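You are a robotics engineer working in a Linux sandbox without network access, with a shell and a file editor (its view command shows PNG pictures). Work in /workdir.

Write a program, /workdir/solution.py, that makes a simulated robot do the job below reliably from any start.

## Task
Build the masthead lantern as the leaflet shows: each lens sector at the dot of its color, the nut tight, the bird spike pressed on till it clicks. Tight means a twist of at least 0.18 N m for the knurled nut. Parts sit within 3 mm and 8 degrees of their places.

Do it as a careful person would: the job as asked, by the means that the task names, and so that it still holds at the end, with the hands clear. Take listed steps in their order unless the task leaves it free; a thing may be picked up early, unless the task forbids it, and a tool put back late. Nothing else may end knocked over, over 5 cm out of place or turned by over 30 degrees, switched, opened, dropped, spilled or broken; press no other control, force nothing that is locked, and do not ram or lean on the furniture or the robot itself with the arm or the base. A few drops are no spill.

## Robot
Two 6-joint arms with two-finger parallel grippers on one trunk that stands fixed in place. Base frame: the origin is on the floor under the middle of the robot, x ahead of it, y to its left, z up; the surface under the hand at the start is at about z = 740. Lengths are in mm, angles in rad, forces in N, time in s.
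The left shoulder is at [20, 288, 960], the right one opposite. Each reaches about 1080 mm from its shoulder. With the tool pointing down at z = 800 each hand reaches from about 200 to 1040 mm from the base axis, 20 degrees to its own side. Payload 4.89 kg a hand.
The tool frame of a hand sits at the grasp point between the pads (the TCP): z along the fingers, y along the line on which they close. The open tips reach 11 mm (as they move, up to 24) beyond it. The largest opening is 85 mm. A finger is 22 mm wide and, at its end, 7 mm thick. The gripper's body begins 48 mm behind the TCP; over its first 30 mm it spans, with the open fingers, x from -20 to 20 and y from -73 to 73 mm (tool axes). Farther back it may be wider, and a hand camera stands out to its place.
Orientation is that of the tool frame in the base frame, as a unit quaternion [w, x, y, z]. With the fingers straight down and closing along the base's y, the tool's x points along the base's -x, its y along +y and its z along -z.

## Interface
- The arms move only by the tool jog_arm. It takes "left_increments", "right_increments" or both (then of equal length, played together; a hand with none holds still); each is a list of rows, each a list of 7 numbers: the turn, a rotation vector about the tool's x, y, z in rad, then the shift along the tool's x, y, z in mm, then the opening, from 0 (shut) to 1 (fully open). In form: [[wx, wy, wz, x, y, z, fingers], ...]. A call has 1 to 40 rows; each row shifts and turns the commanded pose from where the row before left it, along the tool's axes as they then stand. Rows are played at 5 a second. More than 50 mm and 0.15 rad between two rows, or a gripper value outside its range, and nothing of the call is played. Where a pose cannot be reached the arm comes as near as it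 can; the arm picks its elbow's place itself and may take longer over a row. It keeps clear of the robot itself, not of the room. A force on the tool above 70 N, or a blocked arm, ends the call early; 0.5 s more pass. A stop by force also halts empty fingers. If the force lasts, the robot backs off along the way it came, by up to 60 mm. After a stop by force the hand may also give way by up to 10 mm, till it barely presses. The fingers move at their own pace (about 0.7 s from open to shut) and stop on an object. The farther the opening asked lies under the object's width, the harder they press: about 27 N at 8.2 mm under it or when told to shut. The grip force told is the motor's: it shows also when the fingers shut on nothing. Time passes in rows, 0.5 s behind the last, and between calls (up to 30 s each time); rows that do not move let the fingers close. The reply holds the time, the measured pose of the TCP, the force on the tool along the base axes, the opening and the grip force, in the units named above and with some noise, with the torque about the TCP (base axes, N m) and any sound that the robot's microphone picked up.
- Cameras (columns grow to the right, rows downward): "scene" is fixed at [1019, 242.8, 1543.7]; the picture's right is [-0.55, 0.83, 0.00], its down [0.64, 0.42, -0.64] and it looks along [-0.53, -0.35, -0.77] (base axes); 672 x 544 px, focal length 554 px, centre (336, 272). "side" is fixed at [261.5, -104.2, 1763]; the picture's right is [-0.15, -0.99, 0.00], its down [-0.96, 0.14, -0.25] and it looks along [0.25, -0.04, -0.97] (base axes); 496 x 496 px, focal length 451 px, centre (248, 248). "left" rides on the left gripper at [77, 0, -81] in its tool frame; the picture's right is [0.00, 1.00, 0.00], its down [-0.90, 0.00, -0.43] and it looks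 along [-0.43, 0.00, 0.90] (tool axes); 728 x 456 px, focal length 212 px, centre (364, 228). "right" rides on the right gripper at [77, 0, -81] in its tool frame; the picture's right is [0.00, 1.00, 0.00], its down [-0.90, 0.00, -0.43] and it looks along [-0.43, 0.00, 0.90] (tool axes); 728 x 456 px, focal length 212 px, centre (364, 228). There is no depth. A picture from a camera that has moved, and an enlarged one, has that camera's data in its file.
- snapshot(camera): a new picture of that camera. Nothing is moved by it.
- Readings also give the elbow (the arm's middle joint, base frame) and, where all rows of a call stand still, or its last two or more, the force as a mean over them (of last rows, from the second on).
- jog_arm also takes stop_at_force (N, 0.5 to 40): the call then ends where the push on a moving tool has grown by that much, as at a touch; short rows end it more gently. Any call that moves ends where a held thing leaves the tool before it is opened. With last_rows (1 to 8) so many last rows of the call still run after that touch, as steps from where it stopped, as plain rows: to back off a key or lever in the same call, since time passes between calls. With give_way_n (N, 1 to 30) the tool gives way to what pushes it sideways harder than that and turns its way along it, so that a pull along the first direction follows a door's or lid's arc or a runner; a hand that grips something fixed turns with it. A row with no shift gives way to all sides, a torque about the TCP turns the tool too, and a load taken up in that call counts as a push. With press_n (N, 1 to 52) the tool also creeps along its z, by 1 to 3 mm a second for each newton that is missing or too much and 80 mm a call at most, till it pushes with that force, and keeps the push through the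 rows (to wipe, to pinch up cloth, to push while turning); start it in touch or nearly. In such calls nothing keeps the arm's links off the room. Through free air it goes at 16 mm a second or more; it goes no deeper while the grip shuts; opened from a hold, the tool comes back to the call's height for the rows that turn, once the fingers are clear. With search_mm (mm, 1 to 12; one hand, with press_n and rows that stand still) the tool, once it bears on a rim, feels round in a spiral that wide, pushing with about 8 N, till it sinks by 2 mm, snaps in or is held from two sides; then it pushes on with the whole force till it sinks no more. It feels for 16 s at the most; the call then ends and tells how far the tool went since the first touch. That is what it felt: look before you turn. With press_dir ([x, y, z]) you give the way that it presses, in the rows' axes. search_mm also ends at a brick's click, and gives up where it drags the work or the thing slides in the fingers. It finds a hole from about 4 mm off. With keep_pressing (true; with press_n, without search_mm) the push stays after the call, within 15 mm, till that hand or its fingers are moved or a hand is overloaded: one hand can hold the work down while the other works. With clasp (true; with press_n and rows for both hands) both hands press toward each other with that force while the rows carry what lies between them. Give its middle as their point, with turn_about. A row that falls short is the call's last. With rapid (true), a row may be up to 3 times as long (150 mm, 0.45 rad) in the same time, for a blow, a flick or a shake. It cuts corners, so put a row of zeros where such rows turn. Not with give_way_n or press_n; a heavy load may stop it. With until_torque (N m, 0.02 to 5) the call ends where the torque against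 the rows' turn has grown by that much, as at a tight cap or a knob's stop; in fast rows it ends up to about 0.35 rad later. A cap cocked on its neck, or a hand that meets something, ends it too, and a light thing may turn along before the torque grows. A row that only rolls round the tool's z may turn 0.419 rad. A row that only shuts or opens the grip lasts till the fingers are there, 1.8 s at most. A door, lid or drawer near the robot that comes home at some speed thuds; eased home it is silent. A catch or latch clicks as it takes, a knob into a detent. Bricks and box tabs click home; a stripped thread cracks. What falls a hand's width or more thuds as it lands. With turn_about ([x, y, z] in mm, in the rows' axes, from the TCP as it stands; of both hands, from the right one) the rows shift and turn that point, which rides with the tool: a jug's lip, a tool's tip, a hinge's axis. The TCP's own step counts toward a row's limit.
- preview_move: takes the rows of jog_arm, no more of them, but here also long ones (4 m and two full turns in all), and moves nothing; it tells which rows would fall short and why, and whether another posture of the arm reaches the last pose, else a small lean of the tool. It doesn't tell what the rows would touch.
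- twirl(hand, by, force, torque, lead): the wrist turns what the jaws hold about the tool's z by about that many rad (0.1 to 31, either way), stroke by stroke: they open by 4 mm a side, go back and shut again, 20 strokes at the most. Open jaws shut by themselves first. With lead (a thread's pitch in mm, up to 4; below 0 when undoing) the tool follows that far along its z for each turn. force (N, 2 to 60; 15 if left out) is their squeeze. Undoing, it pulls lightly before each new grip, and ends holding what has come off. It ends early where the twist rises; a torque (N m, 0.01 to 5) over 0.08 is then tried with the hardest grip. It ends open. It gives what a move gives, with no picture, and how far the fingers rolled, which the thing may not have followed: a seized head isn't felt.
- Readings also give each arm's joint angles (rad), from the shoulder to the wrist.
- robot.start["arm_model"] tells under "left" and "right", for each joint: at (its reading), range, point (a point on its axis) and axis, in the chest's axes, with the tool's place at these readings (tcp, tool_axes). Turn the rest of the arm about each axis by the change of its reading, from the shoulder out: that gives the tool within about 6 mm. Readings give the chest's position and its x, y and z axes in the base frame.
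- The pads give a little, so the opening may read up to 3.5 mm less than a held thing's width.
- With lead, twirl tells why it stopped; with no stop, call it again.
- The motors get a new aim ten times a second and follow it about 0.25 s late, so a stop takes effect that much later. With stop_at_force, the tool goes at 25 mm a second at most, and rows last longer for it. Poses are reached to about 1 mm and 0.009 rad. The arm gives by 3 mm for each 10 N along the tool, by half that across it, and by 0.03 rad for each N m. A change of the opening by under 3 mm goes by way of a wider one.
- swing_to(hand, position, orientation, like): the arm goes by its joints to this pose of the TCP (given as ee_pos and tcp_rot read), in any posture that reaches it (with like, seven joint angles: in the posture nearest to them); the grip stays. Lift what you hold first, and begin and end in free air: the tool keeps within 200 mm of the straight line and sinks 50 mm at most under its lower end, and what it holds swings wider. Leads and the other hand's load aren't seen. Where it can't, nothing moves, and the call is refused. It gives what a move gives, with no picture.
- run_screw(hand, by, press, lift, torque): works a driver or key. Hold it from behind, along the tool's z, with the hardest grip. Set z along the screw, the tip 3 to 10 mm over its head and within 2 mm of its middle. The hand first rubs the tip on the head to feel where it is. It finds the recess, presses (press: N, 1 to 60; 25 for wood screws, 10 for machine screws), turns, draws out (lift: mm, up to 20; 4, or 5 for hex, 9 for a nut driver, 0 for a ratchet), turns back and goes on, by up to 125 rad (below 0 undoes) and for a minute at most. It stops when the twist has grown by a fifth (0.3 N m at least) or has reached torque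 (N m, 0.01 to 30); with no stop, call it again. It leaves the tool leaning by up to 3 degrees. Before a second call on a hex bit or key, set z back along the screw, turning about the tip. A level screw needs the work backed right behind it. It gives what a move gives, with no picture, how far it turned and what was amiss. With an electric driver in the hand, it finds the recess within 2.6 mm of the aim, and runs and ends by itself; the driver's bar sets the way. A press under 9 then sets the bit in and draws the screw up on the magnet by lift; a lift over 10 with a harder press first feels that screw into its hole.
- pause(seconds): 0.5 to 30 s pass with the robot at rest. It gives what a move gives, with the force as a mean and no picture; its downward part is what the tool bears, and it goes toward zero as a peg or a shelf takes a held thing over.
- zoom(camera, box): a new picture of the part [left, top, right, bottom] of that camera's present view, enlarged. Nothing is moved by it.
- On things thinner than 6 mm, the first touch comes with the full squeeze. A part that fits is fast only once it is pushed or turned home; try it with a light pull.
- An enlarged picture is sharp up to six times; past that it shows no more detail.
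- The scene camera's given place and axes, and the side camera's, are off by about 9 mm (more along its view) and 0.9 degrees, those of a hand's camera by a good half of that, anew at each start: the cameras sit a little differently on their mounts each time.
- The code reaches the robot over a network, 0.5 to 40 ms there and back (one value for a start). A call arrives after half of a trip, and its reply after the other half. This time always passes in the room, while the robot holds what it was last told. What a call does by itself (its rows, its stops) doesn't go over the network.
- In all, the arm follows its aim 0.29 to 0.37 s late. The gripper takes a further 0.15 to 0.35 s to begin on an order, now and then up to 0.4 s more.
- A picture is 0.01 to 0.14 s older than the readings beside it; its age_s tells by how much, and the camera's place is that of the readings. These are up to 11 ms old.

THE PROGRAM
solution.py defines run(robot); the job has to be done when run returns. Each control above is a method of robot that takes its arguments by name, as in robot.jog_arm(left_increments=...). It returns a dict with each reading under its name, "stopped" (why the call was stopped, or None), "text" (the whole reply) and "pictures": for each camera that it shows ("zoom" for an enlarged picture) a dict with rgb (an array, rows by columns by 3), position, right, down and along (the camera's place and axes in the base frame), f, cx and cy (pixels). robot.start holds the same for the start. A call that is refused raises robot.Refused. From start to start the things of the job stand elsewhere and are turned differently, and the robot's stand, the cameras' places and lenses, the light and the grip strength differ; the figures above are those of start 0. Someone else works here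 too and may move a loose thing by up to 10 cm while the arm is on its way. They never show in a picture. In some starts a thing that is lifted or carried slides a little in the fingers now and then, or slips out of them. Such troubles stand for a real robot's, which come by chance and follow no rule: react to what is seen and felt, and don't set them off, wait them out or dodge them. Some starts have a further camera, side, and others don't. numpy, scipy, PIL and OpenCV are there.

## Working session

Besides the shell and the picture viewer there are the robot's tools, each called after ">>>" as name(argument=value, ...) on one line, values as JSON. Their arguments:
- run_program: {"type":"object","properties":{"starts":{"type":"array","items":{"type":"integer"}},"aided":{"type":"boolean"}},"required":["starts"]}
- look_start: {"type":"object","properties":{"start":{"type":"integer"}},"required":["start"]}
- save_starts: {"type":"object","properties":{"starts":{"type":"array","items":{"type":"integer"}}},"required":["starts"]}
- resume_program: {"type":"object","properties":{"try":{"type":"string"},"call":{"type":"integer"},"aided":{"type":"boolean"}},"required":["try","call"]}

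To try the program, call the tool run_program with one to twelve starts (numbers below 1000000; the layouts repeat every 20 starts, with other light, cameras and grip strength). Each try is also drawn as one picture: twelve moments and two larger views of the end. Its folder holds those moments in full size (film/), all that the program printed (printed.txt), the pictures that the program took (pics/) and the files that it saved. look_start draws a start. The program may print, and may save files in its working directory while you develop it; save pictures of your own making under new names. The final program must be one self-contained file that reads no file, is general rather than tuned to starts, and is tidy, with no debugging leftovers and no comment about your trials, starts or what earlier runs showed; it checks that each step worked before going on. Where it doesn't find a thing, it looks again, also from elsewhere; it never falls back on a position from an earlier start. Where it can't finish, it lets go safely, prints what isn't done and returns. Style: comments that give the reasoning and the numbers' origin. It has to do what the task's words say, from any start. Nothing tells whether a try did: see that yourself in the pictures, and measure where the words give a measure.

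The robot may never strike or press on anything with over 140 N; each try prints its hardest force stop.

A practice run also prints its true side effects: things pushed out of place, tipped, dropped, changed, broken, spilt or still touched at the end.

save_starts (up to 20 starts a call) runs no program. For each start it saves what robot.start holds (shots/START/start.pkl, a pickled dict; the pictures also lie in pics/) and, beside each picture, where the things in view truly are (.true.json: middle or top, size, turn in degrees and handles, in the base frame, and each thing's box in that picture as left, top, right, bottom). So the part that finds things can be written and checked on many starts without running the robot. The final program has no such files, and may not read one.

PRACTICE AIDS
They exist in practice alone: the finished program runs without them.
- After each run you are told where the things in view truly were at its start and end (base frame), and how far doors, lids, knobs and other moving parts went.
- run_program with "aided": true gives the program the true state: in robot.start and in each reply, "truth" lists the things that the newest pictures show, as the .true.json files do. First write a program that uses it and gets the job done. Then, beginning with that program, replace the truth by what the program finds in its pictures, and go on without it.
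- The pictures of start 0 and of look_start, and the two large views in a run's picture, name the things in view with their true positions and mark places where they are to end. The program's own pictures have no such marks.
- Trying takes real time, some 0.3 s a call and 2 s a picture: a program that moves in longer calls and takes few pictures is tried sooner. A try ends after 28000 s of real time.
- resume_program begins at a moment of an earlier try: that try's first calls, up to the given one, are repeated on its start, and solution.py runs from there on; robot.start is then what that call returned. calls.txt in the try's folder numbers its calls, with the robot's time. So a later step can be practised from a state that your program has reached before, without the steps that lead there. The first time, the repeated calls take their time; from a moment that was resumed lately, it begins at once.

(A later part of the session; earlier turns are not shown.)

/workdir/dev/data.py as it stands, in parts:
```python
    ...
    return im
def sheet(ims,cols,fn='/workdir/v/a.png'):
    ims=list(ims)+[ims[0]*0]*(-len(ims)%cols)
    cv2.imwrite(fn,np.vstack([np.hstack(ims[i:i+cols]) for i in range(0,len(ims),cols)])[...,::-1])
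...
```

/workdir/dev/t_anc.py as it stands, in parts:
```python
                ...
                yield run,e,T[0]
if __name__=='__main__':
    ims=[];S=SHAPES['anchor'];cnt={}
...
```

```bash
cd /workdir/runs; ls -ld --time-style=full-iso 039_*/calls.txt | cut -c30-; ls 039_start2034 039_start2034/film; ls 039_start2034/pics | wc -l; ls 039_start2034/pics | head -6; head -c 900 039_start2034/calls.txt; echo; grep -n twirl 039_start4076/calls.txt | cut -c1-170 | head -80
```

```text
4 1970-01-01 00:00:00.000000000 +0000 039_start1013/calls.txt
7 1970-01-01 00:00:00.000000000 +0000 039_start2034/calls.txt
1 1970-01-01 00:00:00.000000000 +0000 039_start3055/calls.txt
9 1970-01-01 00:00:00.000000000 +0000 039_start4076/calls.txt
3 1970-01-01 00:00:00.000000000 +0000 039_start5097/calls.txt
8 1970-01-01 00:00:00.000000000 +0000 039_start6118/calls.txt
039_start2034:
calls.txt
film
film.png
pics
printed.txt
solution.py

039_start2034/film:
00_0s.png
01_26s.png
02_52s.png
03_81s.png
04_111s.png
05_142s.png
06_179s.png
07_224s.png
08_276s.png
09_344s.png
10_426s.png
11_526s.png
194
000_left.json
000_left.png
000_right.json
000_right.png
000_scene.json
000_scene.png
1 3.7 s jog_arm
2 7.3 s jog_arm
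3 7.3 s zoom
4 10.2 s jog_arm
5 10.2 s zoom
6 13.2 s jog_arm
7 13.2 s zoom
8 16.5 s jog_arm
9 16.5 s zoom
10 19.4 s jog_arm
11 19.4 s zoom
12 22.2 s jog_arm
13 22.2 s zoom
14 26.1 s jog_arm
15 31.0 s jog_arm
16 31.0 s zoom
17 33.9 s jog_arm
18 33.9 s zoom
19 36.9 s jog_arm
20 36.9 s zoom
21 40.2 s jog_arm
22 40.2 s zoom
23 43.1 s jog_arm
24 43.1 s zoom
25 45.7 s jog_arm
26 45.7 s zoom
27 48.0 s preview_move
28 51.6 s jog_arm
29 51.6 s zoom
30 51.8 s preview_move
31 54.8 s jog_arm
32 54.8 s zoom
33 55.0 s preview_move
34 59.0 s jog_arm
35 59.0 s zoom
36 62.5 s jog_arm
37 62.5 s zoom
38 62.8 s preview_move
39 65.9 s jog_arm
40 65.9 s zoom
41 66.2 s preview_move
42 69.1 s jog_arm
43 69.1 s zoom
44 69.3 s preview_move
45 73.5 s jog_arm
46 73.5 s zoom
47 73.7 s preview_move
48 77.9 s jog_arm
49 77.9 s zoom
50 78.2 s preview_move
51 81.1 s jog_arm
52 81.1 s zoom
366:366 644.2 s twirl
370:370 675.7 s twirl
377:377 766.3 s twirl
380:380 802.0 s twirl
382:382 823.2 s twirl
384:384 852.9 s twirl
386:386 874.0 s twirl
390:390 908.5 s twirl
392:392 940.1 s twirl
394:394 948.6 s twirl
396:396 956.8 s twirl
397:397 972.0 s twirl
398:398 987.4 s twirl
403:403 1007.8 s twirl
404:404 1022.9 s twirl
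405:405 1038.3 s twirl
406:406 1053.5 s twirl
407:407 1068.3 s twirl
412:412 1089.0 s twirl
413:413 1104.1 s twirl
414:414 1118.9 s twirl
418:418 1138.7 s twirl
442:442 1203.1 s twirl
443:443 1218.6 s twirl
444:444 1234.1 s twirl
445:445 1249.9 s twirl
447:447 1266.5 s twirl
448:448 1282.6 s twirl
452:452 1302.5 s twirl
453:453 1309.6 s twirl
454:454 1324.4 s twirl
455:455 1339.8 s twirl
456:456 1354.4 s twirl
457:457 1369.5 s twirl
458:458 1384.6 s twirl
459:459 1399.8 s twirl
484:484 1464.2 s twirl
489:489 1499.3 s twirl
491:491 1532.7 s twirl
496:496 1545.7 s twirl
497:497 1552.8 s twirl
498:498 1568.3 s twirl
499:499 1584.1 s twirl
500:500 1600.8 s twirl
501:501 1616.6 s twirl
502:502 1623.7 s twirl
503:503 1638.8 s twirl
504:504 1654.3 s twirl
508:508 1673.2 s twirl
509:509 1688.0 s twirl
510:510 1703.4 s twirl
514:514 1722.3 s twirl
```

View /workdir/runs/039_start2034/film.png

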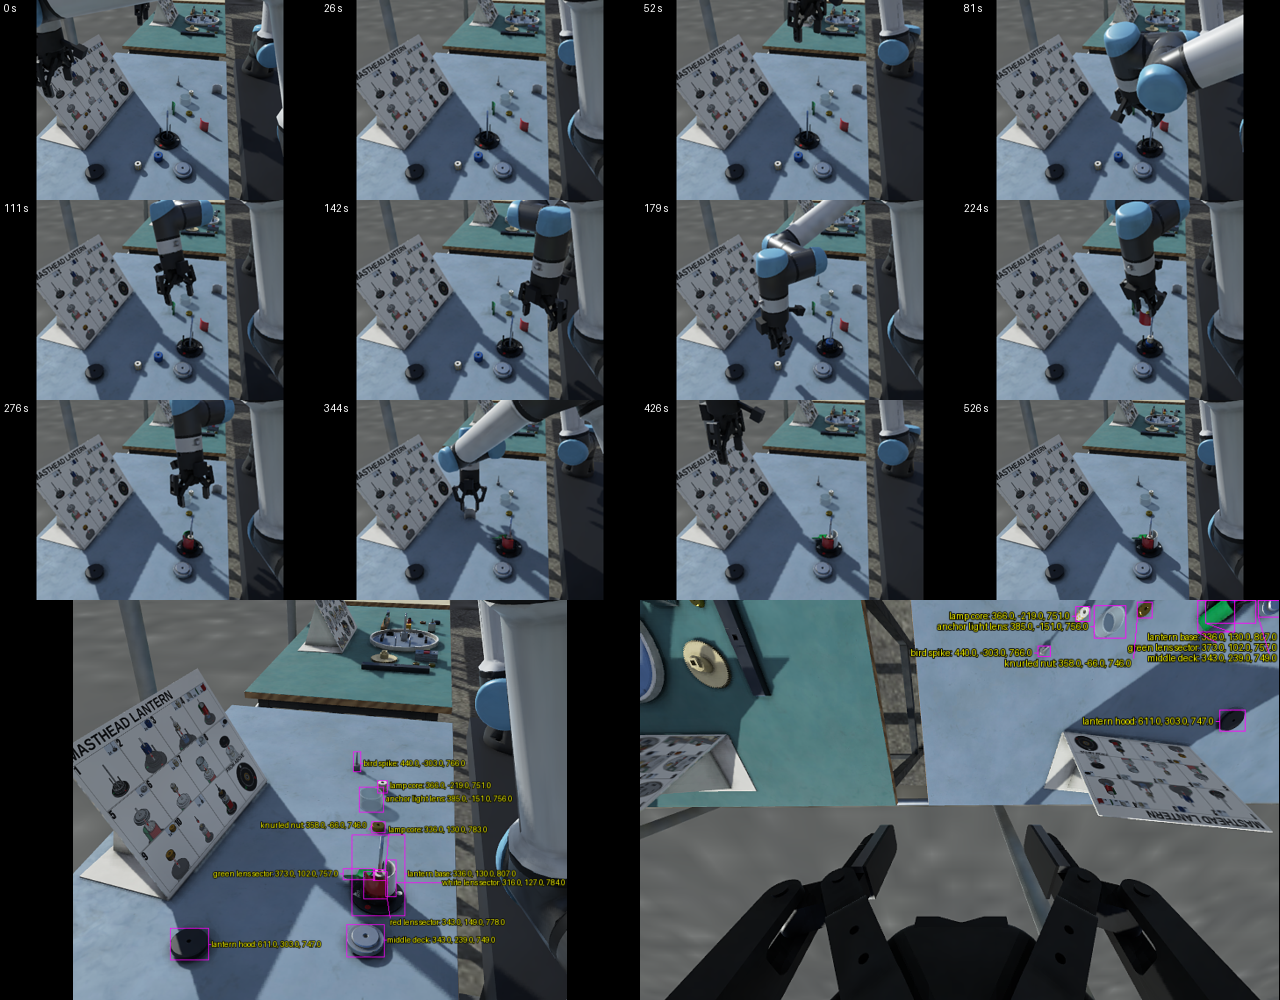

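```bash
cd /workdir/runs; ls 039_start2034/pics | grep png | tr '\n' ' ' | cut -c1-1500; echo; cat 039_start2034/pics/$(ls 039_start2034/pics | grep json | tail -1); echo; for s in 2034 6118; do grep zoom 039_start$s/calls.txt | awk '{printf "%d:%d ", NR, $2}' | cut -d' ' -f35-; echo; done; sed -n 366,400p 039_start4076/calls.txt | tr '\n' ';'
```

```text
000_left.png 000_right.png 000_scene.png 000_side.png 004_zoom.png 006_zoom.png 009_zoom.png 011_zoom.png 014_zoom.png 016_zoom.png 020_zoom.png 023_zoom.png 025_zoom.png 028_zoom.png 030_zoom.png 033_zoom.png 037_zoom.png 040_zoom.png 044_zoom.png 046_zoom.png 050_zoom.png 053_zoom.png 057_zoom.png 060_zoom.png 064_zoom.png 067_zoom.png 071_zoom.png 074_zoom.png 080_zoom.png 083_zoom.png 088_zoom.png 091_zoom.png 095_zoom.png 098_zoom.png 103_zoom.png 106_zoom.png 110_zoom.png 114_zoom.png 124_zoom.png 125_zoom.png 135_zoom.png 139_zoom.png 148_zoom.png 149_zoom.png 156_zoom.png 159_zoom.png 170_zoom.png 171_zoom.png 175_zoom.png 182_zoom.png 185_zoom.png 194_zoom.png 195_zoom.png 200_zoom.png 207_zoom.png 209_zoom.png 219_zoom.png 237_zoom.png 240_zoom.png 250_zoom.png 251_zoom.png 255_zoom.png 262_zoom.png 264_zoom.png 266_zoom.png 273_zoom.png 279_zoom.png 282_zoom.png 284_zoom.png 286_zoom.png 288_zoom.png 290_zoom.png 292_zoom.png 294_zoom.png 297_zoom.png 299_zoom.png 301_zoom.png 303_zoom.png 305_zoom.png 308_zoom.png 311_zoom.png 313_zoom.png 315_zoom.png 317_zoom.png 319_zoom.png 321_zoom.png 324_zoom.png 326_zoom.png 328_zoom.png 330_zoom.png 332_zoom.png 335_zoom.png 337_zoom.png 340_zoom.png 342_zoom.png 344_zoom.png 346_zoom.png 

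{"position": [268.0, 361.2, 1193.0], "right": [-0.002, 1.0, 0.0041], "down": [0.9032, 0.0001, 0.4293], "along": [0.4293, 0.0045, -0.9032], "f": 532.0, "cx": 342.2, "cy": 522.8, "age_s": 0.1}
35:159 36:159 37:175 38:179 39:193 40:193 41:204 42:207 43:223 44:223 45:230 46:240 47:244 48:260 49:260 50:266 51:276 52:278 53:294 54:326 55:331 56:348 57:348 58:354 59:364 60:365 61:367 62:383 63:399 64:404 65:406 66:409 67:412 68:415 69:419 70:423 71:426 72:429 73:432 74:435 75:438 76:446 77:449 78:452 79:456 80:459 81:462 82:472 83:475 84:478 85:482 86:485 87:487 88:496 89:499 90:503 91:506 92:509 93:511 

35:142 36:153 37:153 38:167 39:171 40:183 41:183 42:198 43:202 44:220 45:220 46:226 47:235 48:240 49:260 50:263 51:269 52:284 53:287 54:292 55:312 56:316 57:319 58:342 59:346 60:350 61:368 62:391 63:413 64:435 65:457 66:480 67:503 68:519 69:541 70:564 71:587 72:607 73:625 74:645 75:659 

366 644.2 s twirl;367 645.2 s jog_arm;368 646.7 s jog_arm;369 648.2 s jog_arm;370 675.7 s twirl;371 676.8 s jog_arm;372 678.2 s jog_arm;373 679.7 s jog_arm;374 681.2 s jog_arm;375 725.9 s pause;376 726.9 s jog_arm;377 766.3 s twirl;378 768.0 s jog_arm;379 769.5 s jog_arm;380 802.0 s twirl;381 803.1 s jog_arm;382 823.2 s twirl;383 824.5 s jog_arm;384 852.9 s twirl;385 853.9 s jog_arm;386 874.0 s twirl;387 875.1 s jog_arm;388 876.6 s jog_arm;389 878.1 s jog_arm;390 908.5 s twirl;391 909.6 s jog_arm;392 940.1 s twirl;393 941.2 s jog_arm;394 948.6 s twirl;395 949.7 s jog_arm;396 956.8 s twirl;397 972.0 s twirl;398 987.4 s twirl;399 988.5 s jog_arm;400 990.0 s jog_arm;
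```

```bash
cd /workdir/dev; cat > sh.py <<'E'
import sys,glob,cv2,numpy as np,json
def pics(run):
    P=sorted(glob.glob(f'/workdir/runs/{run}/pics/*_zoom.png'));T=[float(l.split()[1]) for l in open(f'/workdir/runs/{run}/calls.txt') if 'zoom' in l];return list(zip(T,P))
if __name__=='__main__':
    run,t0,t1,out=sys.argv[1],float(sys.argv[2]),float(sys.argv[3]),sys.argv[4];ims=[]
    for t,p in pics(run):
        if t0<=t<=t1:
            im=cv2.imread(p);h,w=im.shape[:2];im=cv2.resize(((im/255.)**.7*255).astype('u1')[:,w//2-h*6//10:w//2+h*6//10],(300,250),interpolation=cv2.INTER_AREA)
            cv2.putText(im,f'{t:.0f}',(3,14),0,.5,(0,255,255),1,cv2.LINE_AA);ims.append(im)
    ims=ims[:20];ims+=[ims[0]*0]*(-len(ims)%5);cv2.imwrite('/workdir/v/'+out,np.vstack([np.hstack(ims[i:i+5]) for i in range(0,len(ims),5)]))
E
python sh.py 039_start2034 244 405 a.png; python sh.py 039_start6118 240 600 b.png; sed -n 160,245p ../runs/039_start2034/calls.txt | awk '{printf "%s:%s ", $2, substr($4,1,1)}'
```

```text
251.9:j 253.2:j 255.1:j 260.1:j 260.1:z 260.3:z 262.1:j 264.2:j 266.8:j 266.8:z 268.7:j 270.8:j 272.5:j 274.0:j 276.4:j 276.4:z 278.0:j 278.0:z 285.0:j 285.1:p 285.1:p 285.1:p 285.2:p 285.3:p 293.4:j 294.5:j 294.6:z 297.7:j 299.6:j 301.2:j 302.7:j 304.2:j 306.7:j 307.8:j 309.5:j 312.5:j 315.7:j 317.2:j 319.9:j 321.6:j 323.1:j 326.4:j 326.4:z 326.9:p 331.9:j 331.9:z 335.2:j 336.7:j 338.2:j 339.8:j 341.1:j 342.2:j 343.9:j 348.1:j 348.1:z 348.2:z 350.1:j 352.2:j 354.7:j 354.7:z 356.8:j 358.4:j 360.1:j 361.6:j 364.0:j 364.0:z 365.6:j 365.6:z 367.3:j 367.3:z 371.4:j 373.5:j 377.6:j 379.3:j 383.2:j 383.3:z 388.6:j 390.7:j 394.8:j 396.5:j 399.9:j 399.9:z 404.0:j 404.0:z 406.6:j 406.6:z 
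```

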